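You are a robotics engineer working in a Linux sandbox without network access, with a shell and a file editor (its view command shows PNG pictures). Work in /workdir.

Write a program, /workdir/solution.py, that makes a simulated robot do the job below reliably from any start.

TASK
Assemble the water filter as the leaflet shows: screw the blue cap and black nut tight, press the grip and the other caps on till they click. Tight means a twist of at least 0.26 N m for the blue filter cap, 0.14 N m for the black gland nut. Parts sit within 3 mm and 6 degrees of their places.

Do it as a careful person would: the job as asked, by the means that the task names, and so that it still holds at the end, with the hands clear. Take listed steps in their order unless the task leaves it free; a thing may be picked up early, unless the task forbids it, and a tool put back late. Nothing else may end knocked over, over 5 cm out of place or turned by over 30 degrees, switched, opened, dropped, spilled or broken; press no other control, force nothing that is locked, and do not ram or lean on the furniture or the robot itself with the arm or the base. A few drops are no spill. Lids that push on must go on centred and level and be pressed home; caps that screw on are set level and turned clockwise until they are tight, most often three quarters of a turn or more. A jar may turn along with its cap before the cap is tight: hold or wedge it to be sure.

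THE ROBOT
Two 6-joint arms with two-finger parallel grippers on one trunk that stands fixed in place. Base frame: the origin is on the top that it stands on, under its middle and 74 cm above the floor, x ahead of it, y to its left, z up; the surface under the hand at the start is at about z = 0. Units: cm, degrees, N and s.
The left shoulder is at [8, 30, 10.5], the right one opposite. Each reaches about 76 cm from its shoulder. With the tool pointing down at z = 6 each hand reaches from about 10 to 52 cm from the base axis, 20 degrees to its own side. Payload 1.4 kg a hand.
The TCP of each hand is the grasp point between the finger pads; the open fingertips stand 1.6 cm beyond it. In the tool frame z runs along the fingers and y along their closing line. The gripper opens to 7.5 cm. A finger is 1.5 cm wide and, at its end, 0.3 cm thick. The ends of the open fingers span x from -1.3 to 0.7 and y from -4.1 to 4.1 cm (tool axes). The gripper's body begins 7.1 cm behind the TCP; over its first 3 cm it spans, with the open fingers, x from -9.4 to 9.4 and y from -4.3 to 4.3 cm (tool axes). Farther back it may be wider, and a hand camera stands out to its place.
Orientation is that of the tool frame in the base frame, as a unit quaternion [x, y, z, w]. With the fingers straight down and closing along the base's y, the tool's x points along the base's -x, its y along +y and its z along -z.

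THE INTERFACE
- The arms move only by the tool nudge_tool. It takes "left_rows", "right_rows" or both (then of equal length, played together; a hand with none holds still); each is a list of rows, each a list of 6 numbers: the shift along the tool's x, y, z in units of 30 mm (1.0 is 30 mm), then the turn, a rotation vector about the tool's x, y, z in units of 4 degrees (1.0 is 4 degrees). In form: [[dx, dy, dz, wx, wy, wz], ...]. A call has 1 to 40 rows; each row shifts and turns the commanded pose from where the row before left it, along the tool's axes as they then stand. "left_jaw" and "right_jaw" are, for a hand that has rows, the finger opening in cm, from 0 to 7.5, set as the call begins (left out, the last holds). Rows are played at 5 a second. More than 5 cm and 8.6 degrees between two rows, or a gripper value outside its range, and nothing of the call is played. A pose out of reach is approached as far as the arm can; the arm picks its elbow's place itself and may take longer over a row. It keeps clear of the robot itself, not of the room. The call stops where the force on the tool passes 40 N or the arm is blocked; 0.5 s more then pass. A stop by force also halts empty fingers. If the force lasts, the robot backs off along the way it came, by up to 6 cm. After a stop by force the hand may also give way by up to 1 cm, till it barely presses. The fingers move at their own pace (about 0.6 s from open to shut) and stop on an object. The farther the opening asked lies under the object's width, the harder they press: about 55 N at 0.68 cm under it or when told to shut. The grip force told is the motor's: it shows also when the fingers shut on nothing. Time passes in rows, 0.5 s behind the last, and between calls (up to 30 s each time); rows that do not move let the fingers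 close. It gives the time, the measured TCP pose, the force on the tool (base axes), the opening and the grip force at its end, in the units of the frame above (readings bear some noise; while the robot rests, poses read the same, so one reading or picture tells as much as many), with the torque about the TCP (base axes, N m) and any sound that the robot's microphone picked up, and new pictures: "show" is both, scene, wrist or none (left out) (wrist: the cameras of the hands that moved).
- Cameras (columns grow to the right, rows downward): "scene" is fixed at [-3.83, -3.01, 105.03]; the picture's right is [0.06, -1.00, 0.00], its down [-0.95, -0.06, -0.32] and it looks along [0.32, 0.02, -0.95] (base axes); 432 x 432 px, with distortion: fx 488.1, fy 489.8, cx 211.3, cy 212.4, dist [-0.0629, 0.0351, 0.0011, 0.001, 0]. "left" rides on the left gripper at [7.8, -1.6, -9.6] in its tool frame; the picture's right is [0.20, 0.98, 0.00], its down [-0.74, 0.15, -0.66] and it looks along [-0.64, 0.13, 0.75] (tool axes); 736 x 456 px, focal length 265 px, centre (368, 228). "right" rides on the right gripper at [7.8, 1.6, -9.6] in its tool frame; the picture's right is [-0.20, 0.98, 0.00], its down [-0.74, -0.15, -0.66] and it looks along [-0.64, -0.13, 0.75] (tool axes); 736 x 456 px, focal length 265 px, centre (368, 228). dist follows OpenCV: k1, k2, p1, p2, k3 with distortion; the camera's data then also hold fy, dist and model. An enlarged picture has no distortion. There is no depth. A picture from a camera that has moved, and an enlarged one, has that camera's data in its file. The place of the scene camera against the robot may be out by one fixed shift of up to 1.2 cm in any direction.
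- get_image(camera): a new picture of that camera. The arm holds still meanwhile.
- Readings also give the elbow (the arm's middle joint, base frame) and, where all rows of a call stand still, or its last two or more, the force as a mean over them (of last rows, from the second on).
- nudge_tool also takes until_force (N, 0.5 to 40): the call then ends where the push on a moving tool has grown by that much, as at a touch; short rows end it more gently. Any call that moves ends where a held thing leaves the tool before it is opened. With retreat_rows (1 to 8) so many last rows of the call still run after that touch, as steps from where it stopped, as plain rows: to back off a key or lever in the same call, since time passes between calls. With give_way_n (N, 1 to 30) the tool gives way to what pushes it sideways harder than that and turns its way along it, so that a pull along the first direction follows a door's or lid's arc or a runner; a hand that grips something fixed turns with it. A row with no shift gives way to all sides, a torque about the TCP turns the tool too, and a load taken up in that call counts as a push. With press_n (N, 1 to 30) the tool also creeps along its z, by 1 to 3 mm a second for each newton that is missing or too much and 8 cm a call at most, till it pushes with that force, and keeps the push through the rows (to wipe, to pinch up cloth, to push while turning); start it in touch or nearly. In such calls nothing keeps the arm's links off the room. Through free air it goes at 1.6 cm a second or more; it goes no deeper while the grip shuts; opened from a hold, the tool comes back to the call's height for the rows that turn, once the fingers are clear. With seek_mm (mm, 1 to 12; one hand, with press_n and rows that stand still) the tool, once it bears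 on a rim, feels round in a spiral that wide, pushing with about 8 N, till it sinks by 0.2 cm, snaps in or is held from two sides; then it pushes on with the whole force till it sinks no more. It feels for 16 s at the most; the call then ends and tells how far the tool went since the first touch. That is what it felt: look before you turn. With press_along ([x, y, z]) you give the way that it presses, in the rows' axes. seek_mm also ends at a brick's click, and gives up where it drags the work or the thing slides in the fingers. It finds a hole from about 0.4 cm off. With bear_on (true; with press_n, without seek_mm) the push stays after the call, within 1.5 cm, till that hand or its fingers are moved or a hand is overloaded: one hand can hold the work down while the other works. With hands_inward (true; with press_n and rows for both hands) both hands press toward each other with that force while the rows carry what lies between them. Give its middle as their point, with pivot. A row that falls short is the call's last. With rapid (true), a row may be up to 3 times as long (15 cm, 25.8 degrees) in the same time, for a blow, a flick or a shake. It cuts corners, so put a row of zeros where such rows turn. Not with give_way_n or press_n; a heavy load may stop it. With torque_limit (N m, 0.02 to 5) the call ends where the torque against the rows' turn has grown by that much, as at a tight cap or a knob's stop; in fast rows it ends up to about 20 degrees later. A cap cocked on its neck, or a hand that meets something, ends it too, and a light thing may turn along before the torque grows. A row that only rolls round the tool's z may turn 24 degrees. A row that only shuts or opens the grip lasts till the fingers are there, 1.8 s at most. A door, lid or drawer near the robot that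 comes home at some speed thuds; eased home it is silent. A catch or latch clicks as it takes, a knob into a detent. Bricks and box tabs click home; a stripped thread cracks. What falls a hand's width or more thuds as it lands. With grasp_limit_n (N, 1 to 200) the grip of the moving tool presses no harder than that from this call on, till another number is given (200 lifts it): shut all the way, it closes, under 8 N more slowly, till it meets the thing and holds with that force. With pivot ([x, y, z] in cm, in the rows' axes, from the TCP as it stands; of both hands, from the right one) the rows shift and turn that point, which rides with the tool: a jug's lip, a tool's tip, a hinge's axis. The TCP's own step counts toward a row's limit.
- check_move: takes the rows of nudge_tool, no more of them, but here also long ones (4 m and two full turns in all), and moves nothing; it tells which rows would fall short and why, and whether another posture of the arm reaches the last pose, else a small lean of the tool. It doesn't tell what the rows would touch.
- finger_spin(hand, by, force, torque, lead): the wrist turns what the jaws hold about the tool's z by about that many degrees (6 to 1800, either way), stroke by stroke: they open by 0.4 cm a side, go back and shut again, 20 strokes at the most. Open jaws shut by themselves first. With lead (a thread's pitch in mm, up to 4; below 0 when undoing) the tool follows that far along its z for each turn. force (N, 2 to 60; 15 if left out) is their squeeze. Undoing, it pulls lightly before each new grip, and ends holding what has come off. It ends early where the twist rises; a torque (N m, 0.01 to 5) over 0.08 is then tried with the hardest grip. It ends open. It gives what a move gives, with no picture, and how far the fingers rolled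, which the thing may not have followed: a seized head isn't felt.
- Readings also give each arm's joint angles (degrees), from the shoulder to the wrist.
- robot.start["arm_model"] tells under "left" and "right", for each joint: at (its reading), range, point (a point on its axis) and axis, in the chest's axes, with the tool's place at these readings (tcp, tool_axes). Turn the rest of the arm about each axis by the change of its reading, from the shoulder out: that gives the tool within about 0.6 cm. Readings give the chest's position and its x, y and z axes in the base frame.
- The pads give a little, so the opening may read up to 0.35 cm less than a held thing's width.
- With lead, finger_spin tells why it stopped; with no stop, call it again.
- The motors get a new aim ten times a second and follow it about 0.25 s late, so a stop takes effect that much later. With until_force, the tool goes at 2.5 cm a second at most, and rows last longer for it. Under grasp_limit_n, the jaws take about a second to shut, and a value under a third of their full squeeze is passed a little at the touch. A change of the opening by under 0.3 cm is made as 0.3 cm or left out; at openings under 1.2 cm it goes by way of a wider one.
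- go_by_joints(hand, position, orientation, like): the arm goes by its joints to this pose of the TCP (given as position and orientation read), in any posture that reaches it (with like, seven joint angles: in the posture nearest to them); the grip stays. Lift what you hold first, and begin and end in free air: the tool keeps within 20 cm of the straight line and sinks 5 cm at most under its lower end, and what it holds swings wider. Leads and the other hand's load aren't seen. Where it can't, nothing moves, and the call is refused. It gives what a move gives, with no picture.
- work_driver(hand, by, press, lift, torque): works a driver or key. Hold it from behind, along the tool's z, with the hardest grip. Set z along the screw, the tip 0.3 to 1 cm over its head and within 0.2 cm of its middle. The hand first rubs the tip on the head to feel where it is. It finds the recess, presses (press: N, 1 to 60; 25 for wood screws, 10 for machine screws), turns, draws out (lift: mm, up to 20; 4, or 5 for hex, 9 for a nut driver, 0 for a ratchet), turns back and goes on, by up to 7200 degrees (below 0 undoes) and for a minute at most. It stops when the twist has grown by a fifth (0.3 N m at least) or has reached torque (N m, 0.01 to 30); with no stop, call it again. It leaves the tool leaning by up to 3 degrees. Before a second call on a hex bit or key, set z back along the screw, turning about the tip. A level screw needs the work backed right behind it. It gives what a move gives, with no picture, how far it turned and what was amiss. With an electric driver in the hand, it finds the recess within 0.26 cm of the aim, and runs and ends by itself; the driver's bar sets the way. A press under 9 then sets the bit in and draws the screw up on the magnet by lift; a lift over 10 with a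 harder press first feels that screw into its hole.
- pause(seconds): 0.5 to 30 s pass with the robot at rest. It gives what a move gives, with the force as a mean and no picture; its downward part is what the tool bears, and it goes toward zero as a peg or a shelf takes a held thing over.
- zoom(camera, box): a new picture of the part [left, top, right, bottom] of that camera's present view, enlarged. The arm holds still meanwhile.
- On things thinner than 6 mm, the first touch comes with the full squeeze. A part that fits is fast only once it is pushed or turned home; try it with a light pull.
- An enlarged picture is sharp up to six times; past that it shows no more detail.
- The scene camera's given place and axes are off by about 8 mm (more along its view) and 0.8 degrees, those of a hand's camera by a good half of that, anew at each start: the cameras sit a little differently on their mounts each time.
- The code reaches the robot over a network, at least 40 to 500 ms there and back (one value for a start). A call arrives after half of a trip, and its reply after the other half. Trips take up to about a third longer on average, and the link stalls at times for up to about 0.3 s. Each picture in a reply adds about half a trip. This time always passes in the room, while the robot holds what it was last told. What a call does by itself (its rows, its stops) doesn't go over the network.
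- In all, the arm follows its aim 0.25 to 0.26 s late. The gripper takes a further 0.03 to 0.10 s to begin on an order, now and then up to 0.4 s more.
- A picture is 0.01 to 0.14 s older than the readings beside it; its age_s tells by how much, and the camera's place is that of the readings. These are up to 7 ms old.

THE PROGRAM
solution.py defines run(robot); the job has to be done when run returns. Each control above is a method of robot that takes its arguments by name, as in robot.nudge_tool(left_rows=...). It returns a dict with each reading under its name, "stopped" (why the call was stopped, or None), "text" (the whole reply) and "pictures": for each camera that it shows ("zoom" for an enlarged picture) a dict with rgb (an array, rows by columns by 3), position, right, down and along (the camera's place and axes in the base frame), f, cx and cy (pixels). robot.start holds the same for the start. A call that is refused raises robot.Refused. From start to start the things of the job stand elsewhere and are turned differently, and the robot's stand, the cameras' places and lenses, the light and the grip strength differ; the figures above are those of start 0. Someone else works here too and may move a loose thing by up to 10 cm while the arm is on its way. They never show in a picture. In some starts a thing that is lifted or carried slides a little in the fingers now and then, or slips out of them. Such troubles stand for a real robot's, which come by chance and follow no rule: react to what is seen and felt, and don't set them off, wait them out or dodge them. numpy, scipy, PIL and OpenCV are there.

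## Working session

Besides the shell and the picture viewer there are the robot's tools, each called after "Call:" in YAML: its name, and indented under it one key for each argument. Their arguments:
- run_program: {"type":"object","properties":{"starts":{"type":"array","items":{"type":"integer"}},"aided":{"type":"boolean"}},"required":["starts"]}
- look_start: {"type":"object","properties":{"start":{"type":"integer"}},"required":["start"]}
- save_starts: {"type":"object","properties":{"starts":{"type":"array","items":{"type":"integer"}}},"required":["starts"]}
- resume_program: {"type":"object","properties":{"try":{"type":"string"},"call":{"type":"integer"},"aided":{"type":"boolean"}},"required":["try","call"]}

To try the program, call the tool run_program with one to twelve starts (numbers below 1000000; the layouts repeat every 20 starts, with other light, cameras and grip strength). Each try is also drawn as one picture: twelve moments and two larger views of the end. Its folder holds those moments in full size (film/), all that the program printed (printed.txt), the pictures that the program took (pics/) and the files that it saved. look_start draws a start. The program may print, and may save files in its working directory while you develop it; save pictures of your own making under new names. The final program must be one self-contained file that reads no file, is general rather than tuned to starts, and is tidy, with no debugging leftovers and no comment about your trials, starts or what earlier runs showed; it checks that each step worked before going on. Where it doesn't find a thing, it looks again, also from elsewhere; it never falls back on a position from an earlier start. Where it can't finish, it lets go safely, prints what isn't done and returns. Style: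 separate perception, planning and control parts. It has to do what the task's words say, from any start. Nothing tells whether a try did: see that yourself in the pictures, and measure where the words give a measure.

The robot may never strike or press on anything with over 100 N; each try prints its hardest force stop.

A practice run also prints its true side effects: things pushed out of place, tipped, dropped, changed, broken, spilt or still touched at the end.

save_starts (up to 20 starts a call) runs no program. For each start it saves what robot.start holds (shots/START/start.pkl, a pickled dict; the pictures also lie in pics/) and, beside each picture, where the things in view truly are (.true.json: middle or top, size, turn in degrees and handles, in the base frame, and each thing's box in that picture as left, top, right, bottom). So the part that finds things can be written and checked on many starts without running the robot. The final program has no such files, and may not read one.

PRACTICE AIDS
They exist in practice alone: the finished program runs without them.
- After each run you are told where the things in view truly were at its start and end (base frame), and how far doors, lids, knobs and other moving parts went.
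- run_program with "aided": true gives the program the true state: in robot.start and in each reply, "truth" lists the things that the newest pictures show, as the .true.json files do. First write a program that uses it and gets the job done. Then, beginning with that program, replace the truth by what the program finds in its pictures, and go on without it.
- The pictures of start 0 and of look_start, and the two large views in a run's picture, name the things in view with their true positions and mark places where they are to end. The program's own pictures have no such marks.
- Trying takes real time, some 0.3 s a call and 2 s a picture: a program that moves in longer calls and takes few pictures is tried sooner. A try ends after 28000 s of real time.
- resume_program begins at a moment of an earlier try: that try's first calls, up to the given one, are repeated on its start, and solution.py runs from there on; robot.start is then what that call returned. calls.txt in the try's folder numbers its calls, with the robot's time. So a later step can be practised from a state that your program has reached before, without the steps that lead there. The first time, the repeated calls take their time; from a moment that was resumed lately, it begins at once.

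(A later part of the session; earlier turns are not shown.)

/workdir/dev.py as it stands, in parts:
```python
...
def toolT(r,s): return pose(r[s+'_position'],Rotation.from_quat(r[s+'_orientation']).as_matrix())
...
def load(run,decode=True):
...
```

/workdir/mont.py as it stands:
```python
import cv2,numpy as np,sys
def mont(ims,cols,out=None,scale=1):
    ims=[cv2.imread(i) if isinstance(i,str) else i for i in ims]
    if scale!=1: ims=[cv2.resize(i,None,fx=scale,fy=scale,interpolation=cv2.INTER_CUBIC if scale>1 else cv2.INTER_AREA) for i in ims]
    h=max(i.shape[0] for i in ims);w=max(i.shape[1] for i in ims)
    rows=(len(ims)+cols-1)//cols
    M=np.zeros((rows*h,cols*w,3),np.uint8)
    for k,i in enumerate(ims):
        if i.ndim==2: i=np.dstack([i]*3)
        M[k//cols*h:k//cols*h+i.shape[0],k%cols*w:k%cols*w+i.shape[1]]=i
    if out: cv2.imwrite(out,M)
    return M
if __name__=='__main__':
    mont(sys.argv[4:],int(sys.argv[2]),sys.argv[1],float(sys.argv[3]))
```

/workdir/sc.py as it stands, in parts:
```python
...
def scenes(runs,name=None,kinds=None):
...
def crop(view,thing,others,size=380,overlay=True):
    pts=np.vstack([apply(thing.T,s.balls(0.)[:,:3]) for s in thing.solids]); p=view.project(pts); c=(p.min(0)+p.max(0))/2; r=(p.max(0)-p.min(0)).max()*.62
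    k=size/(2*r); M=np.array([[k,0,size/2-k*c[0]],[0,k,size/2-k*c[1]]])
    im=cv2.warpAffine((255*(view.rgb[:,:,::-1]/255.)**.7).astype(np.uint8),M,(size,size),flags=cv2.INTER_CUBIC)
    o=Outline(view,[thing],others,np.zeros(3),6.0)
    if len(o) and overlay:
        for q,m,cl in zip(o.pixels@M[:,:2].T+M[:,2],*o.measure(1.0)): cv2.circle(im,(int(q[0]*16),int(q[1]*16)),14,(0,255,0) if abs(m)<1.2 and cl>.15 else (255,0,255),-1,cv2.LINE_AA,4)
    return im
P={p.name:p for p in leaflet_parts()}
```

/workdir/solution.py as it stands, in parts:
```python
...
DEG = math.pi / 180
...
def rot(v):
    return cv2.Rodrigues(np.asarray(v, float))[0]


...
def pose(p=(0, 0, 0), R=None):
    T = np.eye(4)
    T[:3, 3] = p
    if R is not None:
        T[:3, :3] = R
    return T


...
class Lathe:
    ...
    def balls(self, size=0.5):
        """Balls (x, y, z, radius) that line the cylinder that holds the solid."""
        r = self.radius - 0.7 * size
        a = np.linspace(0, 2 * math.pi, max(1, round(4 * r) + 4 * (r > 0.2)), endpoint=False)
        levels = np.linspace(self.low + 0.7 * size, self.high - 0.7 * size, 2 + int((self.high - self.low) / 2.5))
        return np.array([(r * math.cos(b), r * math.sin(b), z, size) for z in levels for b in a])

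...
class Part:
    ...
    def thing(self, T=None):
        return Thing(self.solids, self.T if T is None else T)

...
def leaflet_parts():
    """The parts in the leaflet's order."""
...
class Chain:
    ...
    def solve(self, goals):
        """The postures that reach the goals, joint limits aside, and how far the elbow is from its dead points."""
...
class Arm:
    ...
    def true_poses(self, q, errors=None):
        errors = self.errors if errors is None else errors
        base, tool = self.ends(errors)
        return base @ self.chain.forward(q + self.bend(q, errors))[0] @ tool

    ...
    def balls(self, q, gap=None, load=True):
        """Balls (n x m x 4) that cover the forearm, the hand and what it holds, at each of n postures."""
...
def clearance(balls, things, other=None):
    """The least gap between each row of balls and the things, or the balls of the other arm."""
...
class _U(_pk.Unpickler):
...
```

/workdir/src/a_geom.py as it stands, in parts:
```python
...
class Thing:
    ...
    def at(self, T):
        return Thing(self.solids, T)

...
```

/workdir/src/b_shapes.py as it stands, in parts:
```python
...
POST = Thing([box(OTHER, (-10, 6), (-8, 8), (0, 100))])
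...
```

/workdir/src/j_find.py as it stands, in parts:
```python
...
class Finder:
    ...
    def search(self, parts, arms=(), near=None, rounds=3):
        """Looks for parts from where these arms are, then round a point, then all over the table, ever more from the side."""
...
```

View /workdir/v/a.jpg

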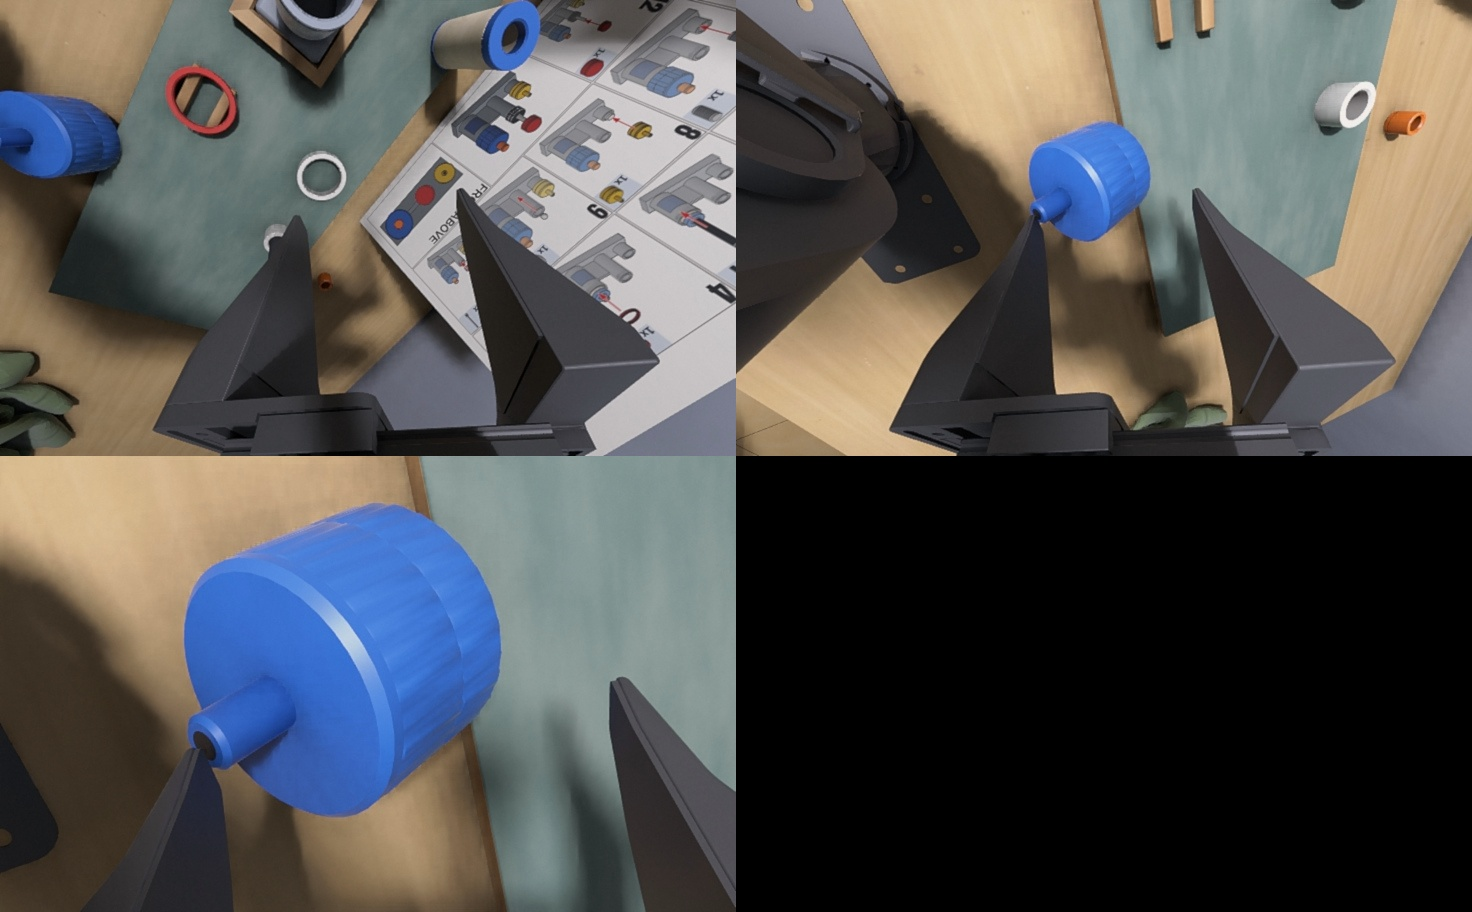

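```bash
cd /workdir; export OMP_NUM_THREADS=1 OPENBLAS_NUM_THREADS=1; cat > off.py <<'EOF'
# offline access to checkpoints with the current dev build
import sys,os,types,pickle,time
import numpy as np
import solution as S
from solution import *
from solution import _U
from dev import load,toolT
from mont import mont
S.LOG=lambda *a:None; S.DBG=lambda *a:None
def ck(run,n):
    F=_U(open(f'/workdir/runs/{run}/ck_{n}.pkl','rb')).load()
    for p,q in zip(F.bench.parts,leaflet_parts()):
        for k,v in vars(q).items():
            if k not in('T','in_hand','placed','onto','fast','turned','upheld','misses','last_seen') or not hasattr(p,k): setattr(p,k,v)
    return F
def row_poses(T,rows):
    out=[]
    for r in rows:
        T=T@pose(np.array(r[:3])*3,rot(np.array(r[3:])*4*DEG)); out.append(T)
    return np.array(out)
EOF
python - <<'EOF'
from off import *
F=ck('023_start210',126); L=load('023_start210',False); a=F.rig.arms['right']; p=F.bench.parts[3]
Ts=row_poses(toolT(L[127][2],'right'),L[128][1]['right_rows'])
q=a.chain.solve(Ts)[0]
c=clearance(a.balls(q),[p.thing()])
for qq,T,cc in zip(q,a.true_poses(q),c): print(np.degrees(qq).round(),T[:3,3],round(cc,2))
EOF
```

```text
[34. -6. 99. 72. 89.  5.] [-1.56 -5.47 16.83] 6.34
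[ 28. -11. 101.  74.  89.   6.] [-1.96 -8.35 17.38] 5.72
[ 21. -15. 103.  76.  88.   8.] [ -2.74 -10.97  17.8 ] 5.14
[ 15. -19. 106.  77.  88.   9.] [ -3.83 -13.28  18.08] 4.61
[  9. -23. 108.  79.  87.  10.] [ -5.17 -15.24  18.23] 4.13
[  2. -25. 110.  80.  87.  11.] [ -6.1  -16.81  17.88] 3.82
[ -5. -25. 113.  79.  85.  11.] [ -6.15 -18.16  16.85] 3.75
[-13. -25. 115.  77.  83.  12.] [ -6.35 -19.44  15.84] 3.55
[-20. -25. 118.  76.  82.  12.] [ -6.68 -20.65  14.85] 3.23
[-27. -25. 120.  75.  80.  12.] [ -7.13 -21.76  13.89] 2.93
[-34. -25. 123.  74.  78.  13.] [ -7.66 -22.76  12.96] 2.65
[-41. -25. 125.  73.  77.  13.] [ -8.27 -23.64  12.05] 2.39
[-48. -26. 128.  72.  75.  13.] [ -8.92 -24.41  11.17] 2.15
[-55. -26. 130.  71.  74.  13.] [ -9.6  -25.07  10.33] 1.86
[-62. -26. 133.  70.  72.  14.] [-10.28 -25.61   9.52] 0.81
[-69. -26. 135.  69.  71.  14.] [-10.94 -26.05   8.74] 0.05
[-72. -26. 137.  68.  70.  14.] [-11.27 -26.24   8.36] -0.07
```

```bash
cd /workdir; export OMP_NUM_THREADS=1 OPENBLAS_NUM_THREADS=1; python - <<'EOF'
from off import *
import glob
L=load('023_start216',False)
print(L[487][2]['text'][600:]); print({k:v for k,v in L[487][2].items() if not k.startswith(('left','right','text','pictures'))})
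F=ck('023_start216',486); a=F.rig.arms['right']; o=F.rig.arms['left']; ob=o.balls(o.q[None])[0]
for i in (487,488,494,495,510):
    Ts=row_poses(toolT(L[i-1][2] if 'right_position' in L[i-1][2] else L[492][2] if i==494 else L[485][2],'right'),L[i][1]['right_rows'])
    q=a.chain.solve(np.array([Ts[-1],toolT(L[i][2],'right')]))[0]
    print(i,np.degrees(q).round(),clearance(a.balls(q),[],ob),clearance(a.balls(q),[POST.at(F.bench.base)]),L[i][2]['right_elbow'])
for run in sorted(glob.glob('runs/02[23]_*')):
    try: L=load(run[5:],False)
    except: continue
    m={s:max((r[s+'_joint angles'] for n,kw,r in L if isinstance(r,dict) and s+'_joint angles' in r),key=lambda j:j[0]) for s in('left','right')}
    print(run,m)
EOF
```

```text
t hand out of reach, approached as far as the arm can: row 22 (row 22: the arm would meet the other arm; short by 1.0 cm and 3.0 degrees)
right joints allow a turn about the tool's z of: [0.0, -60.0]
chest position: [0.0, -0.0, 10.49]
chest axes: [[1.0, 0.0, 0.0], [0.0, 1.0, 0.0], [0.0, 0.0, 1.0]]
{'stopped': None, 'time': 737.1, 'chest position': [0.0, -0.0, 10.49], 'chest axes': [[1.0, 0.0, 0.0], [0.0, 1.0, 0.0], [0.0, 0.0, 1.0]]}
487 [[ 76.  51.  46.  58.  90. -69.]
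 [ 73.  48.  46.  61.  92. -58.]] [-0.96 -0.05] [2.35 3.26] [12.32, -9.4, 28.3]
488 [[ 76.  55.  37.  70. 113. 112.]
 [ 72.  55.  37.  73. 115. 114.]] [-0.62  0.86] [2.76 4.27] [13.21, -7.48, 25.69]
494 [[ 76.  51.  45.  58.  90. -70.]
 [ 72.  50.  45.  61.  97. -35.]] [-1.05  0.64] [2.42 3.99] [13.0, -8.91, 27.4]
495 [[ 76.  51.  45.  58.  89. -70.]
 [ 72.  51.  47.  59.  93. -66.]] [-1.04  1.02] [2.46 3.93] [12.91, -8.7, 27.29]
510 [[ 74.  52.  42.  61.  83. -77.]
 [ 72.  51.  47.  59.  92. -66.]] [-0.72  0.94] [3.42 3.87] [12.9, -8.6, 27.19]
runs/022_start104 {'left': [36.6, -3.1, 0.0, 88.9, 80.4, 85.1, 62.6], 'right': [0.2, 24.8, 0.0, 72.8, 82.3, 89.7, 0.6]}
runs/022_start106 {'left': [24.9, 10.1, 0.0, 82.2, 82.7, 72.2, 65.0], 'right': [0.4, 10.8, 0.0, 73.7, 79.6, 89.9, 0.6]}
runs/022_start107 {'left': [6.8, 13.6, 0.0, 74.4, 83.8, 59.6, 72.2], 'right': [26.7, -11.2, 0.0, 93.2, 83.3, 81.6, 23.3]}
runs/022_start110 {'left': [20.8, 13.2, 0.0, 73.2, 81.6, 67.2, 28.5], 'right': [18.3, -7.0, 0.0, 87.9, 78.7, 65.6, 6.4]}
runs/022_start111 {'left': [35.4, -9.0, 0.0, 94.8, 84.6, 81.4, 44.8], 'right': [31.7, -1.9, 0.0, 74.6, 82.6, 79.4, 30.7]}
runs/022_start115 {'left': [19.4, 11.3, 0.0, 84.3, 74.9, 71.6, 67.2], 'right': [42.9, 6.7, 0.0, 72.0, 79.0, 90.4, 40.8]}
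runs/022_start116 {'left': [16.7, -3.9, 0.0, 85.2, 80.0, 69.5, 26.9], 'right': [1.9, -3.3, 0.0, 89.0, 79.3, 51.9, 7.9]}
runs/022_start117 {'left': [10.2, 14.7, 0.0, 79.5, 77.8, 57.2, 51.5], 'right': [32.4, -12.1, 0.0, 83.3, 84.9, 97.3, -50.6]}
runs/022_start21 {'left': [53.4, 24.6, 0.0, 71.8, 76.7, 85.3, -95.4], 'right': [34.2, -24.4, 0.0, 126.5, 29.9, 81.2, 2.2]}
runs/022_start25 {'left': [59.7, 26.6, 0.0, 68.3, 36.6, 90.5, -3.5], 'right': [51.1, 22.6, 0.0, 86.9, 60.8, 86.3, -6.5]}
runs/022_start61 {'left': [41.1, 1.7, 0.0, 85.7, 75.2, 87.5, 1.3], 'right': [43.3, -16.0, 0.0, 128.3, 70.5, 108.9, 91.4]}
runs/022_start65 {'left': [50.7, 13.3, 0.0, 88.0, 22.8, 61.1, -47.0], 'right': [30.7, 4.0, 0.0, 74.0, 83.8, 80.4, 13.8]}
runs/023_start200 {'left': [62.5, 14.3, 0.0, 85.6, 47.3, 135.3, 53.0], 'right': [60.7, 35.1, 0.0, 76.1, 48.4, 94.0, 11.7]}
runs/023_start201 {'left': [77.5, -22.1, 0.0, 123.1, 25.9, 140.2, 8.8], 'right': [58.5, -27.4, 0.0, 147.1, 12.4, 112.3, 64.8]}
runs/023_start203 {'left': [53.2, -36.6, 0.0, 116.1, 81.5, 92.2, 28.2], 'right': [72.4, -39.0, 0.0, 118.5, 83.3, 113.1, -24.8]}
runs/023_start205 {'left': [62.2, 3.1, 0.0, 104.3, 8.3, 90.8, 19.6], 'right': [61.1, 20.2, 0.0, 95.9, 66.1, 72.6, -96.9]}
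runs/023_start206 {'left': [65.6, -12.2, 0.0, 115.4, 12.8, 101.1, 30.9], 'right': [33.5, 8.9, 0.0, 68.8, 81.9, 80.3, 28.8]}
runs/023_start207 {'left': [55.1, -26.9, 0.0, 125.4, 19.7, 84.1, -52.6], 'right': [61.8, -18.8, 0.0, 150.0, -26.8, 112.7, 42.8]}
runs/023_start210 {'left': [70.6, 50.1, 0.0, 51.6, 30.8, 82.7, 92.1], 'right': [37.6, -4.2, 0.0, 102.4, 67.5, 90.3, 4.9]}
runs/023_start211 {'left': [71.6, 12.2, 0.0, 108.4, 35.2, 127.1, 52.5], 'right': [58.6, 33.2, 0.0, 70.0, 57.9, 89.2, -2.2]}
runs/023_start215 {'left': [71.1, -1.6, 0.0, 108.9, 4.0, 112.0, 31.7], 'right': [55.2, 30.0, 0.0, 75.1, 66.6, 98.6, 58.2]}
runs/023_start216 {'left': [50.8, 27.9, 0.0, 71.1, 60.3, 91.7, 6.9], 'right': [74.5, 16.7, 0.0, 99.2, 50.1, 98.6, -85.4]}
runs/023_start217 {'left': [66.7, 17.5, 0.0, 82.4, 29.5, 102.7, -7.8], 'right': [70.5, 36.5, 0.0, 77.8, 48.7, 93.4, 6.9]}
runs/023_start61 {'left': [53.3, -14.7, 0.0, 94.4, 73.3, 90.8, 58.4], 'right': [46.5, -24.4, 0.0, 132.2, 34.1, 93.6, 53.0]}
```

```bash
cd /workdir; export OMP_NUM_THREADS=1 OPENBLAS_NUM_THREADS=1; python - <<'EOF'
from off import *
import glob,re
for run in sorted(glob.glob('runs/023_*')):
    if run[-3:] in('210','216'): continue
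    L=load(run[5:],False)
    for i,(n,kw,r) in enumerate(L):
        if isinstance(r,dict):
            m=re.search(r'[^\n]*out of reach[^\n]*',r.get('text',''))
            if m: print(run[-3:],i,m.group(0)[:200])
EOF
grep -n -A45 "SAVE gasket" runs/023_start203/dbg.txt | cut -c1-200 | grep -v -E "square|settle"; 
```

```text
135:[112 201s 14m] SAVE gasket
136-[112 201s 14m] PLAN gasket right 20.0 2.46
137-[114 210s 14m]     locate right [ 0.01 -0.05 -0.02] [-0.23 -0.46 -0.18] sup 0.86 447 sc 1.09
138-[115 210s 15m]     refit gasket [ 0.01 -0.04  0.01] [ 0.56  0.54 -0.  ] sup 0.56 215 sc 0.98
141-[119 220s 15m] gripped 0.44 60.4 [2.5 1.1 0.1]
142-[121 222s 15m]     inhand gasket [ 0.05 -0.01  0.06] [-0.41  0.21  0.04] sup 0.54 138 sc 0.92
143-[121 222s 15m] lifted 0.44 59.8 [-0.16  0.02 -0.08  0.01 -0.   -0.  ]
144-[123 227s 15m]     locate right [-0.12  0.06  0.03] [-0.1  -0.05  0.26] sup 0.89 698 sc 1.04
145-[125 233s 16m]     locate left [ 0.06 -0.09 -0.04] [ 0.12 -0.03 -0.19] sup 0.94 486 sc 1.09
146-[125 233s 16m] watcher [-6.32 25.52  6.55] own [-1.   -0.02]
151-[129 238s 16m]     compare gasket [ 0.   -0.   -0.01] [-0.3 -0.1 -0. ] sup 0.66 339 sc 0.97
152-[129 238s 16m] line_up [-0.04  0.24  0.24] [-0.01 -0.22  0.  ]
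156-[132 242s 17m]     compare gasket [-0.1   0.12 -0.01] [-0.14 -0.01  0.  ] sup 0.69 341 sc 0.99
157-[132 242s 17m] line_up [-0.13  0.13 -0.04] [-0.37  0.02  0.  ]
162-[136 248s 17m]     compare gasket [ 0.04 -0.05 -0.01] [-0.02 -0.03  0.  ] sup 0.72 361 sc 1.02
163-[136 248s 17m] line_up [ 0.03 -0.12  0.01] [-0.04  0.03  0.  ]
167-[139 252s 17m]     compare gasket [ 0.07 -0.1   0.02] [ 0.06 -0.03  0.  ] sup 0.75 354 sc 1.03
168-[139 252s 17m] line_up [ 0.08 -0.06  0.01] [ 0.09 -0.09  0.  ]
172-[142 256s 18m]     compare gasket [ 0.06 -0.1  -0.05] [-0.11  0.01 -0.  ] sup 0.6 286 sc 0.93
173-[142 256s 18m] line_up [ 0.04 -0.05 -0.01] [ 0.02 -0.12  0.  ]
176-[146 262s 18m]     inspect gasket [ 0.04 -0.04  0.54] [-10.64   5.05  -0.  ] sup 0.76 308 sc 1.12
177-[146 262s 18m] seated gasket (array([ 0.  , -5.73, 11.55]), array([-10.64,   5.05,   0.  ]))
178-[149 271s 19m]     locate right [ 0.12 -0.14  0.08] [ 0.03  0.12 -0.07] sup 0.89 592 sc 1.16
180-[150 271s 19m]     inspect gasket [ 0.01 -0.05  0.53] [-10.57   5.5    0.  ] sup 0.79 169 sc 1.13
```

```bash
cd /workdir; for r in runs/023_start*; do echo $r; awk '/SAVE gasket/{f=1} /SAVE blue/{f=0} f' $r/dbg.txt | grep -E "PLAN|gripped|lifted|line_up|seated|TROUBLE|press" | cut -c1-150 | head -14; done
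```

```text
runs/023_start200
[100 139s 10m] PLAN gasket right 15.0 2.76
[109 158s 11m] gripped 0.44 54.9 [ 2.3  0.7 -0.3]
[111 160s 11m] lifted 0.44 54.9 [-0.11  0.02  0.02  0.02 -0.01 -0.01]
[119 173s 12m] line_up [-0.06  0.11 -0.04] [ 0.27  0.35 -0.  ]
[123 178s 12m] line_up [ 0.06 -0.   -0.01] [ 0.09 -0.23  0.  ]
[127 183s 13m] line_up [0.   0.04 0.03] [ 0.31 -0.33  0.  ]
[131 188s 13m] seated gasket (array([-0.04, -5.69, 11.02]), array([ 0.87,  0.64, -0.  ]))
runs/023_start201
[101 140s 11m] PLAN gasket right 20.0 2.38
[107 155s 11m] gripped 0.45 54.9 [-1.   0.8  1.9]
[109 157s 12m] lifted 0.45 55.4 [-0.17  0.03 -0.1   0.01 -0.01 -0.  ]
[118 172s 13m] line_up [-0.05  0.06 -0.22] [-0.39 -0.24  0.  ]
[122 177s 13m] line_up [-0.01  0.1  -0.01] [ 0.2  -0.14  0.  ]
[126 181s 14m] line_up [-0.04 -0.09  0.  ] [ 0.12  0.41 -0.  ]
[130 185s 14m] seated gasket (array([ 0.03, -5.49, 11.04]), array([-0.7 ,  0.65,  0.  ]))
runs/023_start203
[112 201s 14m] PLAN gasket right 20.0 2.46
[119 220s 15m] gripped 0.44 60.4 [2.5 1.1 0.1]
[121 222s 15m] lifted 0.44 59.8 [-0.16  0.02 -0.08  0.01 -0.   -0.  ]
[129 238s 16m] line_up [-0.04  0.24  0.24] [-0.01 -0.22  0.  ]
[132 242s 17m] line_up [-0.13  0.13 -0.04] [-0.37  0.02  0.  ]
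[136 248s 17m] line_up [ 0.03 -0.12  0.01] [-0.04  0.03  0.  ]
[139 252s 17m] line_up [ 0.08 -0.06  0.01] [ 0.09 -0.09  0.  ]
[142 256s 18m] line_up [ 0.04 -0.05 -0.01] [ 0.02 -0.12  0.  ]
[146 262s 18m] seated gasket (array([ 0.  , -5.73, 11.55]), array([-10.64,   5.05,   0.  ]))
[150 271s 19m] seated gasket (array([-0.03, -5.74, 11.54]), array([-10.57,   5.5 ,   0.  ]))
[154 283s 19m] seated gasket (array([-0.01, -5.73, 11.55]), array([-10.21,   3.69,   0.  ]))
[154 283s 19m] TROUBLE the gasket doesn't sit in its place
[158 296s 20m] seated gasket (array([-0.02, -5.66, 11.47]), array([-11.79,   3.88,   0.  ]))
[161 303s 20m] seated gasket (array([-0.04, -5.69, 11.56]), array([-10.29,   4.92,   0.  ]))
runs/023_start205
[101 136s 11m] PLAN gasket right 15.0 2.73
[107 150s 12m] gripped 0.44 53.1 [ 1.  -1.  -0.1]
[109 151s 12m] lifted 0.44 52.8 [-0.04 -0.   -0.25 -0.01 -0.    0.  ]
[116 160s 13m] line_up [-0.06  0.19 -0.05] [ 0.81  0.04 -0.  ]
[119 165s 13m] line_up [0.03 0.04 0.02] [ 0.33 -0.39  0.  ]
[123 170s 13m] line_up [-0.05 -0.03 -0.09] [-0.2  -0.02  0.  ]
[127 176s 14m] seated gasket (array([ 0.02, -5.55, 11.02]), array([ 0.56,  0.67, -0.  ]))
runs/023_start206
[100 133s 10m] PLAN gasket right 15.0 2.74
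[106 146s 11m] gripped 0.43 58.3 [-2.7 -1.  -0.4]
[108 148s 11m] lifted 0.43 57.7 [-0.09  0.02 -0.1   0.01 -0.01 -0.  ]
[114 156s 12m] line_up [-0.1   0.01  0.06] [-0.12 -0.    0.  ]
[117 160s 12m] line_up [-0.04  0.05  0.02] [-0.08 -0.13  0.  ]
[121 165s 13m] line_up [-0.06  0.11 -0.08] [ 0.2   0.32 -0.  ]
[125 169s 13m] line_up [-0.05  0.06 -0.07] [ 0.06 -0.22  0.  ]
[129 175s 14m] seated gasket None
[133 184s 14m] seated gasket (array([ 0.1 , -5.65, 11.55]), array([-8.6 , -6.77,  0.  ]))
[136 188s 14m] seated gasket (array([ 0.06, -5.67, 11.4 ]), array([-6.7 , -2.91,  0.  ]))
[136 188s 14m] TROUBLE the gasket doesn't sit in its place
[139 195s 15m] seated gasket (array([ 0.02, -5.64, 11.25]), array([-0.95, -2.54,  0.  ]))
runs/023_start207
[107 173s 12m] PLAN gasket right 15.0 2.74
[115 191s 13m] gripped 0.42 51.3 [-2.1 -1.  -0.2]
[117 193s 13m] lifted 0.42 51.0 [-0.12  0.03  0.01  0.03  0.02 -0.01]
[126 210s 14m] line_up [-0.02  0.13  0.02] [-0.35 -0.25  0.  ]
[130 215s 15m] line_up [-0.14  0.15  0.06] [ 0.06  0.04 -0.  ]
[134 220s 15m] line_up [-0.07 -0.04  0.06] [ 0.03 -0.06  0.  ]
[138 225s 16m] line_up [0.04 0.   0.01] [-0.08  0.    0.  ]
[142 231s 16m] seated gasket (array([ 0.09, -5.6 , 11.03]), array([ 0.63,  0.47, -0.  ]))
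runs/023_start210
[94 123s 10m] PLAN gasket right 10.0 2.92
[100 140s 11m] gripped 0.43 50.0 [0.6 0.5 0.2]
[102 142s 11m] lifted 0.43 50.0 [-0.06  0.   -0.06  0.01  0.01 -0.  ]
[111 158s 12m] line_up [-0.16  0.04 -0.08] [-0.07 -0.06  0.  ]
[114 162s 12m] line_up [-0.06  0.14  0.02] [-0.31 -0.54  0.  ]
[118 167s 13m] line_up [ 0.    0.03 -0.08] [-0.08  0.22  0.  ]
[122 172s 13m] line_up [-0.08 -0.03 -0.1 ] [ 0.52  0.42 -0.  ]
[126 177s 14m] seated gasket (array([ 0.02, -5.58, 11.03]), array([-0.02, -0.1 ,  0.  ]))
runs/023_start211
[112 137s 11m] PLAN gasket right 15.0 2.55
[118 148s 11m] gripped 0.45 53.2 [ 1.2  0.9 -0.2]
[120 150s 11m] lifted 0.45 52.5 [-0.1  -0.03 -0.19 -0.   -0.01  0.  ]
[127 157s 12m] line_up [-0.05  0.21 -0.11] [ 0.79  0.21 -0.  ]
[131 161s 12m] line_up [ 0.17 -0.05 -0.01] [ 0.19 -0.06  0.  ]
[134 164s 12m] line_up [ 0.06 -0.06  0.  ] [ 0.01  0.07 -0.  ]
[138 168s 13m] line_up [-0.02  0.   -0.03] [ 0.05  0.17 -0.  ]
[142 173s 13m] seated gasket (array([-0.02, -5.6 , 11.03]), array([ 0.44,  0.42, -0.  ]))
runs/023_start215
[125 198s 15m] PLAN gasket right 15.0 2.72
[131 213s 16m] gripped 0.44 60.7 [2.  0.  1.2]
[133 215s 16m] lifted 0.44 60.5 [-0.11  0.02 -0.14  0.01 -0.01 -0.  ]
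[140 225s 17m] line_up [-0.05  0.15 -0.06] [-0.01 -0.32  0.  ]
[144 231s 17m] line_up [-0.02  0.    0.08] [-0.28  0.28  0.  ]
[147 235s 17m] line_up [-0.01 -0.02  0.02] [-0.01  0.22  0.  ]
[151 241s 18m] seated gasket (array([ 0.02, -5.72, 11.05]), array([ 0.33,  0.38, -0.  ]))
runs/023_start216
[103 129s 11m] PLAN gasket right 10.0 2.8
[109 141s 11m] gripped 0.44 53.3 [-0.2  0.3 -0.8]
[111 142s 12m] lifted 0.44 53.3 [-0.06 -0.06 -0.17 -0.01  0.01  0.  ]
[118 150s 12m] line_up [-0.01  0.13 -0.01] [ 0.35 -0.18  0.  ]
[121 153s 13m] line_up [0.02 0.15 0.01] [ 0.36 -0.25  0.  ]
[125 158s 13m] line_up [ 0.03  0.09 -0.06] [ 0.37  0.07 -0.  ]
[129 161s 13m] line_up [ 0.04 -0.06  0.13] [ 0.13  0.25 -0.  ]
[133 166s 13m] seated gasket (array([-0.02, -5.48, 11.02]), array([ 0.56,  0.68, -0.  ]))
runs/023_start217
[112 147s 12m] PLAN gasket right 15.0 2.72
[118 158s 12m] gripped 0.44 60.3 [1.1 1.3 0.9]
[120 160s 12m] lifted 0.44 60.4 [-0.13 -0.05 -0.12 -0.02 -0.01  0.  ]
[128 170s 13m] line_up [ 0.04  0.   -0.18] [ 0.07 -0.27  0.  ]
[132 174s 14m] line_up [-0.05 -0.01  0.01] [-0.12 -0.24  0.  ]
[136 179s 14m] seated gasket None
[140 188s 14m] seated gasket None
[144 197s 15m] seated gasket (array([ 0.1 , -5.53, 11.65]), array([10.86, -9.05,  0.  ]))
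[144 197s 15m] TROUBLE the gasket doesn't sit in its place
[147 203s 15m] seated gasket (array([ 0.04, -5.54, 11.57]), array([ 11.88, -10.3 ,   0.  ]))
[150 208s 15m] seated gasket (array([ 0.04, -5.52, 11.67]), array([11.72, -9.47,  0.  ]))
[153 216s 16m] seated gasket (array([ 0.1 , -5.56, 11.35]), array([ 5.56, -2.51,  0.  ]))
[153 216s 16m] TROUBLE the gasket doesn't sit in its place
[161 230s 17m] press 0.3 0.2 [2.4 1.4 6.7] None
runs/023_start61
[117 205s 14m] PLAN gasket right 20.0 2.45
[123 220s 15m] gripped 0.45 55.0 [1.9 1.  1.2]
[125 222s 15m] lifted 0.45 54.8 [-0.1  -0.05 -0.1  -0.06  0.07  0.02]
[132 232s 16m] line_up [0.06 0.18 0.06] [-0.33 -0.21  0.  ]
[136 238s 16m] line_up [ 0.01  0.05 -0.01] [ 0.05  0.27 -0.  ]
[140 243s 17m] line_up [ 0.05 -0.06  0.07] [-0.43 -0.63  0.  ]
[144 249s 17m] seated gasket (array([-0.02, -5.62, 11.76]), array([ 1.27, 14.77, -0.  ]))
[148 259s 18m] seated gasket (array([ 0.02, -5.61, 10.43]), array([-0.09,  0.24,  0.  ]))
[151 265s 18m] seated gasket (array([ 0.02, -5.64, 11.8 ]), array([ 1.22, 12.71, -0.  ]))
[151 265s 18m] TROUBLE the gasket doesn't sit in its place
[154 271s 18m] seated gasket None
[157 279s 18m] seated gasket (array([-0.04, -5.6 , 11.42]), array([ 0.89,  5.21, -0.  ]))
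[160 284s 19m] seated gasket (array([-0.02, -5.64, 11.29]), array([ 1.21,  2.26, -0.  ]))
```

```bash
cd /workdir; export OMP_NUM_THREADS=1 OPENBLAS_NUM_THREADS=1; awk '/SAVE gasket/{f=1} /SAVE blue/{f=0} f' runs/023_start217/dbg.txt | grep -E "press|seated" | tail -12 | cut -c1-150; for s in 206 61; do awk '/SAVE blue/{f=1} /SAVE orange/{f=0} f' runs/023_start$s/dbg.txt | grep -E "lower|entered|seated|stroke " | cut -c1-150 | sed -n '1,6p;$p'; done; python - <<'EOF'
from sc import *
ims=[]
for r,ns in (('023_start203',(142,146)),('023_start217',(132,136,144)),('023_start206',(125,139)),('023_start61',(144,160))):
  for run,n,kind,nm,T,S in scenes(r,'gasket',('compare','inspect')):
    if n in ns:
      for v,o in S: ims+= [crop(v,P[nm].thing(T),o,360,False)]; cv2.putText(ims[-1],f'{r[-3:]} {n} {kind}',(3,15),0,.5,(0,0,255),1)
mont(ims,5,'v/a.jpg')
EOF
```

```text
[136 179s 14m] seated gasket None
[140 188s 14m] seated gasket None
[144 197s 15m] seated gasket (array([ 0.1 , -5.53, 11.65]), array([10.86, -9.05,  0.  ]))
[147 203s 15m] seated gasket (array([ 0.04, -5.54, 11.57]), array([ 11.88, -10.3 ,   0.  ]))
[150 208s 15m] seated gasket (array([ 0.04, -5.52, 11.67]), array([11.72, -9.47,  0.  ]))
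[153 216s 16m] seated gasket (array([ 0.1 , -5.56, 11.35]), array([ 5.56, -2.51,  0.  ]))
[161 230s 17m] press 0.3 0.2 [2.4 1.4 6.7] None
[162 230s 17m] press 0.6 0.25 [ 1.3  1.8 10.7] None
[163 231s 17m] press 0.9 0.31 [ 0.4  0.2 17.3] None
[166 233s 17m] seated gasket (array([ 0.04, -5.58, 11.08]), array([-0.32,  1.15,  0.  ]))
[166 246s 18m] lower 11.6 short 0.04 None [ 0.2  0.2 -1.2]
[168 246s 18m] entered (array([-0.03, -0.05,  0.04]), array([-0.16, -0.12,  0.  ]))
[170 251s 19m] lower 10.63 short 0.11 None [2.  1.6 6.6]
[174 254s 19m] seated blue cap (array([-0.01, -5.57, 10.72]), array([-0.05, -0.02,  0.  ]))
[183 278s 21m] stroke 179.07 179.07 0.0 5.77 [ 0.03 -5.46 10.41]
[190 297s 22m] stroke 179.28 358.35 0.0 5.77 [-0.09 -5.55 10.53]
[231 390s 29m] seated blue cap (array([-0.01, -5.64, 10.12]), array([-0.01,  0.1 ,  0.  ]))
[183 336s 22m] lower 11.6 short 0.06 None [3.  1.9 1.2]
[185 336s 22m] entered (array([ 0.02, -0.04,  0.13]), array([ 0.18, -0.34,  0.  ]))
[187 342s 22m] lower 10.63 short 0.06 None [2.2 2.3 6.7]
[191 346s 22m] seated blue cap (array([-0.03, -5.58, 10.74]), array([-0.11,  0.37,  0.  ]))
[200 371s 24m] stroke 139.06 139.06 0.0 5.78 [-0.03 -5.58 10.54]
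[207 388s 25m] stroke 138.6 277.66 0.0 5.8 [-0.05 -5.64 10.55]
[251 497s 34m] seated blue cap (array([ 0.09, -5.61, 10.03]), array([ 0.04, -2.11,  0.  ]))
```

View /workdir/v/a.jpg

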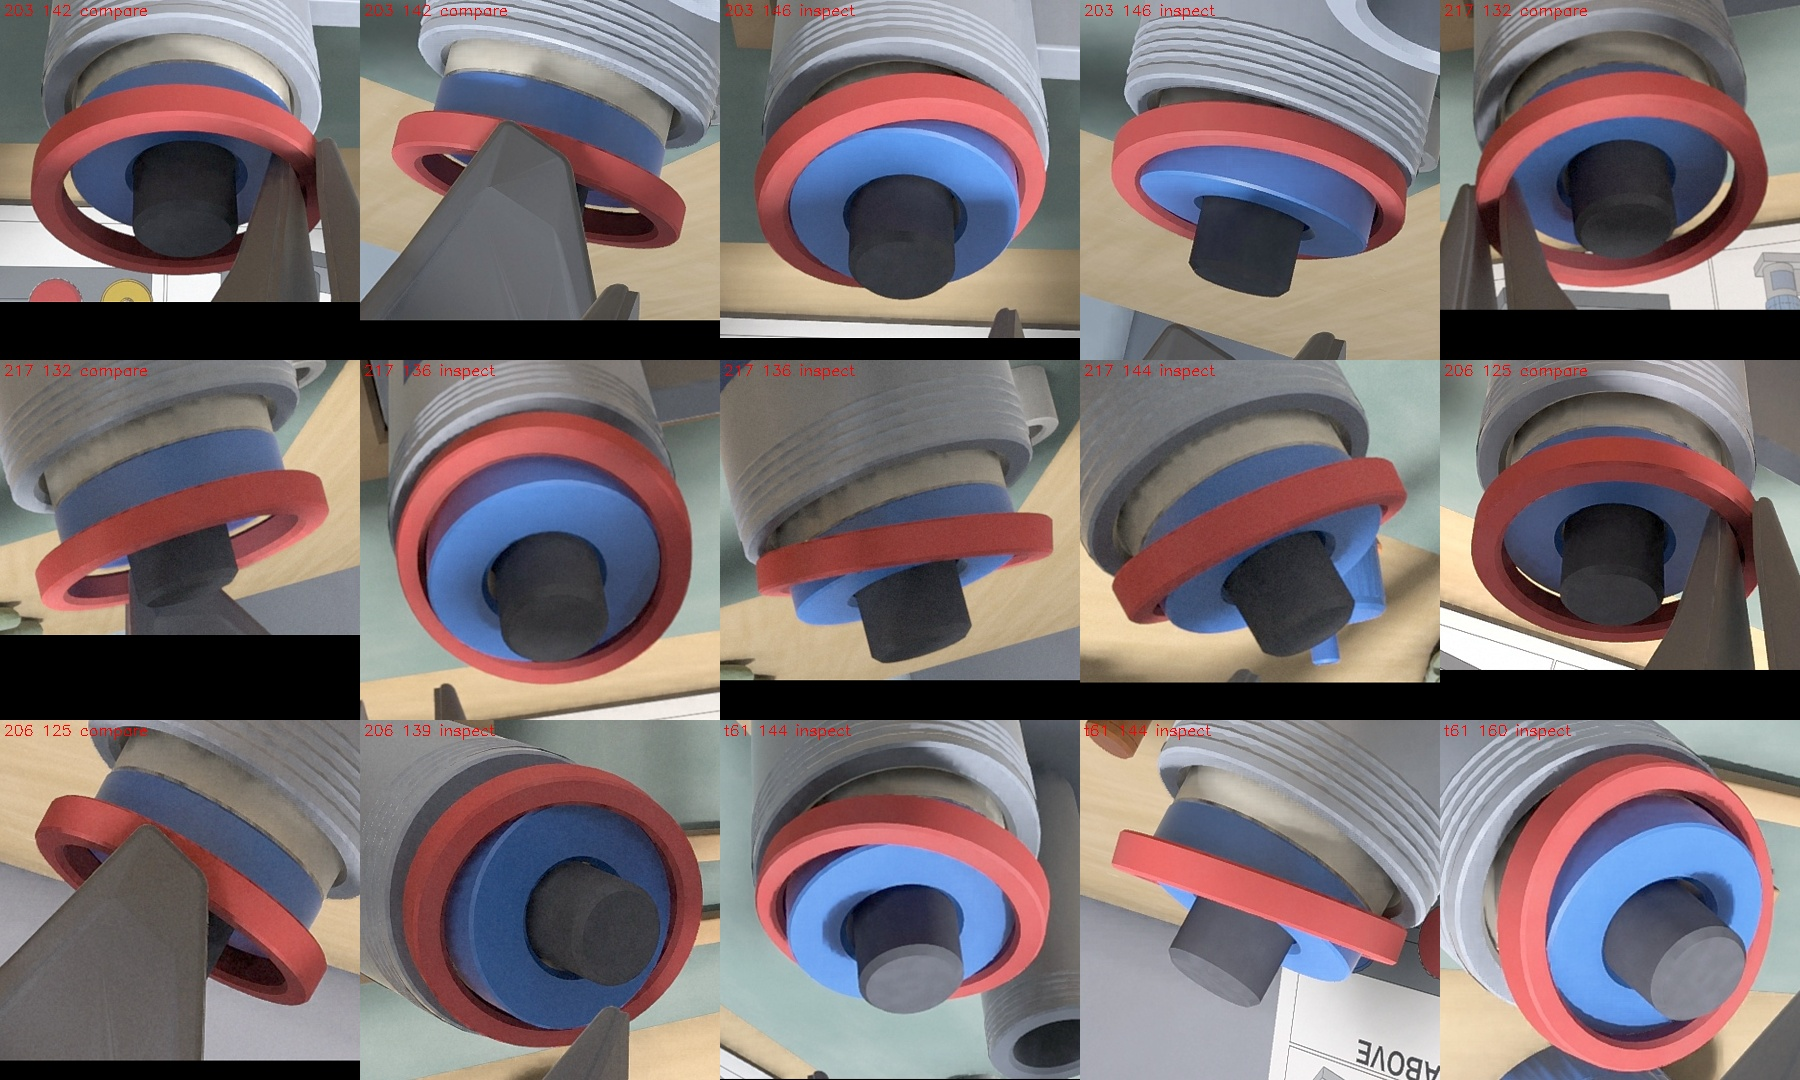

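```bash
cd /workdir; awk '/SAVE piston/{f=1} f' runs/023_start211/dbg.txt | grep -v -E "square|settle" | cut -c1-170 | head -90
```

```text
[368 546s 38m] SAVE piston
[368 546s 38m] PLAN piston left 35.0 5.0
[371 551s 38m]     locate left [ 0.22  0.1  -0.04] [0.13 0.62 0.23] sup 0.99 107 sc 1.42
[372 551s 39m]     refit piston [0.07 0.01 0.01] [ 0.08 -1.06  0.  ] sup 0.95 150 sc 1.0
[375 556s 39m] gripped 0.87 52.8 [-1.7  0.7 -0.3]
[377 558s 39m]     inhand piston [-0.04 -0.02  0.01] [-0.12 -0.58  0.  ] sup 0.83 159 sc 1.0
[377 558s 39m] lifted 0.87 52.9 [ 0.04 -0.02 -0.19  0.   -0.01 -0.  ]
[380 565s 39m]     locate left [-0.18 -0.14  0.  ] [ 0.    0.03 -0.1 ] sup 0.91 389 sc 1.23
[382 568s 39m]     locate right [-0.05  0.05  0.06] [-0.09  0.21  0.22] sup 0.83 457 sc 1.04
[382 568s 39m] watcher [-15.03 -15.06   9.72] own [-0.73  0.69]
[386 571s 40m]     compare piston [-0.04 -0.03  0.05] [1.17 1.01 0.  ] sup 0.71 222 sc 0.88
[386 571s 40m] line_up [-0.12  0.17  0.03] [ 1.37  1.01 -0.  ]
[390 575s 40m]     compare piston [-0.03 -0.03  0.03] [0.08 0.01 0.  ] sup 0.73 225 sc 0.84
[390 575s 40m] line_up [ 0.01 -0.07 -0.04] [-0.04 -0.03  0.  ]
[391 578s 40m] lower 10.3 short 0.07 None [ 2.9 -3.3  1.3]
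[393 578s 40m]     compare piston [-0.    0.04  0.06] [-0.16 -0.11 -0.  ] sup 0.81 212 sc 0.85
[393 578s 40m] entered (array([ 0.03, -0.05,  0.11]), array([-0.14, -0.11,  0.  ]))
[395 584s 40m] lower 4.8 short 0.14 None [ 2.1 -2.6  4.5]
[399 587s 41m]     inspect piston [ 0.02 -0.04  0.02] [-2.54 -3.81 -0.  ] sup 0.92 113 sc 1.23
[399 587s 41m] seated piston (array([0.02, 1.76, 4.82]), array([-2.54, -3.81,  0.  ]))
[399 587s 41m] SAVE black nut
[399 587s 41m] PLAN black nut left 30.0 3.9
[402 594s 41m]     locate left [-0.07  0.05 -0.  ] [ 0.06 -0.06  0.08] sup 1.0 29 sc 1.98
[403 594s 41m]     examine black nut [ 0.  0. -0.] [0.08 0.1  0.  ] sup 0.92 169 sc 1.27
[403 594s 41m]    made out [11.47 38.05  2.4 ] 0.13
[403 594s 41m]    looks 0.76 0.01 True
[406 601s 41m] gripped 3.78 52.6 [-3.6  0.4 -0.2]
[408 603s 42m]     inhand black nut [-0.04 -0.06 -0.01] [-0.01  0.05  0.  ] sup 0.95 216 sc 0.86
[408 603s 42m] lifted 3.78 53.5 [ 0.08 -0.02 -0.06 -0.   -0.    0.  ]
[411 610s 42m]     locate left [ 0.03  0.01 -0.  ] [0.06 0.2  0.03] sup 0.5 317 sc 0.56
[411 610s 42m]     relocate left [0.16 0.43 0.08] [-0.04  0.61 -0.01] sup 0.55 319 sc 0.64
[413 617s 43m]     locate right [ 0.   -0.09 -0.  ] [ 0.08  0.01 -0.05] sup 0.61 451 sc 0.76
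[413 617s 43m] watcher [-18.39 -15.61   6.29] own [-0.73  0.69]
[417 621s 43m]     pin piston [ 0. -0. -0.] [13.01  1.25  0.81] sup 0.42 45 sc 0.27
[417 621s 43m]     compare black nut [-0.08  0.07  0.05] [-0.04  0.16  0.  ] sup 0.64 193 sc 0.64
[417 621s 43m] line_up [-0.28  2.6  -0.2 ] [ 0.02  0.19 -0.  ]
[421 627s 43m]     pin piston [ 0. -0. -0.] [-0. -0. -0.] sup 0.34 23 sc 0.26
[421 627s 43m]     compare black nut [-0.04  0.    0.  ] [ 0.82 -0.16  0.  ] sup 0.62 180 sc 0.66
[421 627s 43m] line_up [-0.   -0.06  0.1 ] [ 0.67 -0.28  0.  ]
[422 633s 44m] lower 14.25 short -0.12 None [ 3.1 -3.3  1.9]
[424 633s 44m]     compare black nut [ 0.04 -0.   -0.  ] [-0.86  0.1   0.  ] sup 0.66 202 sc 0.66
[424 633s 44m] entered (array([-0.04,  0.03, -0.16]), array([ 0.34,  0.28, -0.  ]))
[428 638s 44m]     compare black nut [ 0.05 -0.04 -0.03] [-0.04 -0.05  0.  ] sup 0.68 185 sc 0.58
[428 638s 44m] line_up [-0.04 -0.13  0.08] [-0.33 -0.02  0.  ]
[432 643s 45m]     compare black nut [-0.  0. -0.] [ 0.04  0.02 -0.  ] sup 0.7 191 sc 0.59
[432 643s 45m] line_up [-0.02 -0.13  0.04] [-0.1   0.13  0.  ]
[436 647s 46m]     compare black nut [ 0.01 -0.01 -0.01] [-0.01 -0.    0.  ] sup 0.7 197 sc 0.62
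[436 647s 46m] line_up [ 0.02 -0.07  0.  ] [-0.38  0.13  0.  ]
[438 652s 46m] lower 10.6 short 0.57 None [-5.2  0.6 18. ]
[443 656s 46m]     inspect black nut [0.22 0.14 0.46] [-0.68  1.33  0.  ] sup 0.23 79 sc 0.15
[443 656s 46m] seated black nut None
[445 662s 47m]     locate left [-0.04 -0.01  0.05] [0.08 0.27 0.06] sup 0.62 353 sc 0.68
[446 662s 47m]     inspect black nut [-0.05 -0.31 -0.24] [-1.62  1.06  0.  ] sup 0.32 63 sc 0.29
[446 662s 47m] seated black nut None
[447 662s 47m]     locate right [-0.04  0.02 -0.03] [ 0.02 -0.    0.11] sup 0.63 450 sc 0.78
[448 662s 47m]     inspect black nut [-0.03  0.08  0.64] [-0.66  1.25 -0.  ] sup 0.3 53 sc 0.2
[448 662s 47m] seated black nut None
[448 662s 47m] TROUBLE the black nut doesn't sit in its place
[449 662s 47m]     locate left [0.02 0.01 0.08] [-0.03 -0.01  0.06] sup 0.59 363 sc 0.67
[451 672s 47m]     locate left [ 0.02  0.06 -0.01] [-0.13  0.05  0.13] sup 0.64 483 sc 0.66
[452 672s 47m]     examine black nut [-0.  0.  0.] [ 0.08 -0.07  0.  ] sup 0.65 200 sc 0.8
[452 672s 47m]    made out [-6.51  1.02  2.4 ] 179.9
[452 672s 47m]    looks 0.89 0.02 True
[452 672s 47m] FOUND black nut [-6.51  1.02  2.4 ] 179.9
[452 672s 48m] PLAN black nut left -135.0 0.19
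[455 693s 48m]     locate left [-0.04 -0.05 -0.03] [ 0.09 -0.04 -0.  ] sup 0.73 489 sc 0.9
[456 693s 48m]     examine black nut [ 0. -0. -0.] [-0.09 -0.06 -0.  ] sup 0.66 159 sc 0.83
[456 693s 48m]    made out [-6.59  0.94  2.4 ] 179.89
[456 693s 48m]    looks 0.43 0.27 True
[456 693s 48m] TROUBLE the black nut isn't seen where it was
[457 693s 48m]     locate left [-0.01 -0.01  0.  ] [ 0.01 -0.01  0.02] sup 0.72 498 sc 0.85
[458 693s 48m]     examine black nut [-0.02 -0.02 -0.02] [-0.06  0.04 -0.  ] sup 0.16 24 sc 0.15
[458 693s 48m]    made out [-10.35  -2.46   0.88] 0.07
[460 702s 49m]     locate left [0.01 0.02 0.05] [-0.1  -0.03  0.14] sup 0.57 411 sc 0.66
[462 705s 49m]     locate left [-0.05 -0.04 -0.  ] [-0.05  0.13 -0.21] sup 0.72 399 sc 0.7
[463 705s 49m]     examine black nut [-0. -0. -0.] [-0.14 -0.02 -0.  ] sup 0.69 216 sc 0.85
[463 705s 49m]    made out [-6.58  0.93  2.4 ] 179.86
[463 705s 49m]    looks 0.93 0.02 True
[463 705s 49m] FOUND black nut [-6.58  0.93  2.4 ] 179.86
[463 705s 49m] PLAN black nut right -135.0 -0.21
[466 721s 49m]     locate right [-0.05  0.   -0.02] [ 0.07 -0.21  0.01] sup 0.65 465 sc 0.76
[467 721s 49m]     examine black nut [ 0. -0.  0.] [-0.16  0.05 -0.  ] sup 0.69 165 sc 0.81
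[467 721s 49m]    made out [-6.52  0.98  2.4 ] 179.83
[467 721s 49m]    looks 0.42 0.11 True
[467 721s 49m] TROUBLE the black nut isn't seen where it was
[468 721s 50m]     locate right [-0.01  0.01 -0.  ] [ 0.01 -0.07 -0.02] sup 0.65 476 sc 0.75
[469 721s 50m]     locate left [0.05 0.05 0.01] [ 0.05 -0.01  0.05] sup 0.7 388 sc 0.7
[470 721s 50m]     examine black nut [0. 0. 0.] [0.13 0.07 0.  ] sup 0.72 110 sc 1.02
[470 721s 50m]    made out [-6.53  1.06  2.52] 3.53
[470 721s 50m]    looks 0.95 0.17 True
```

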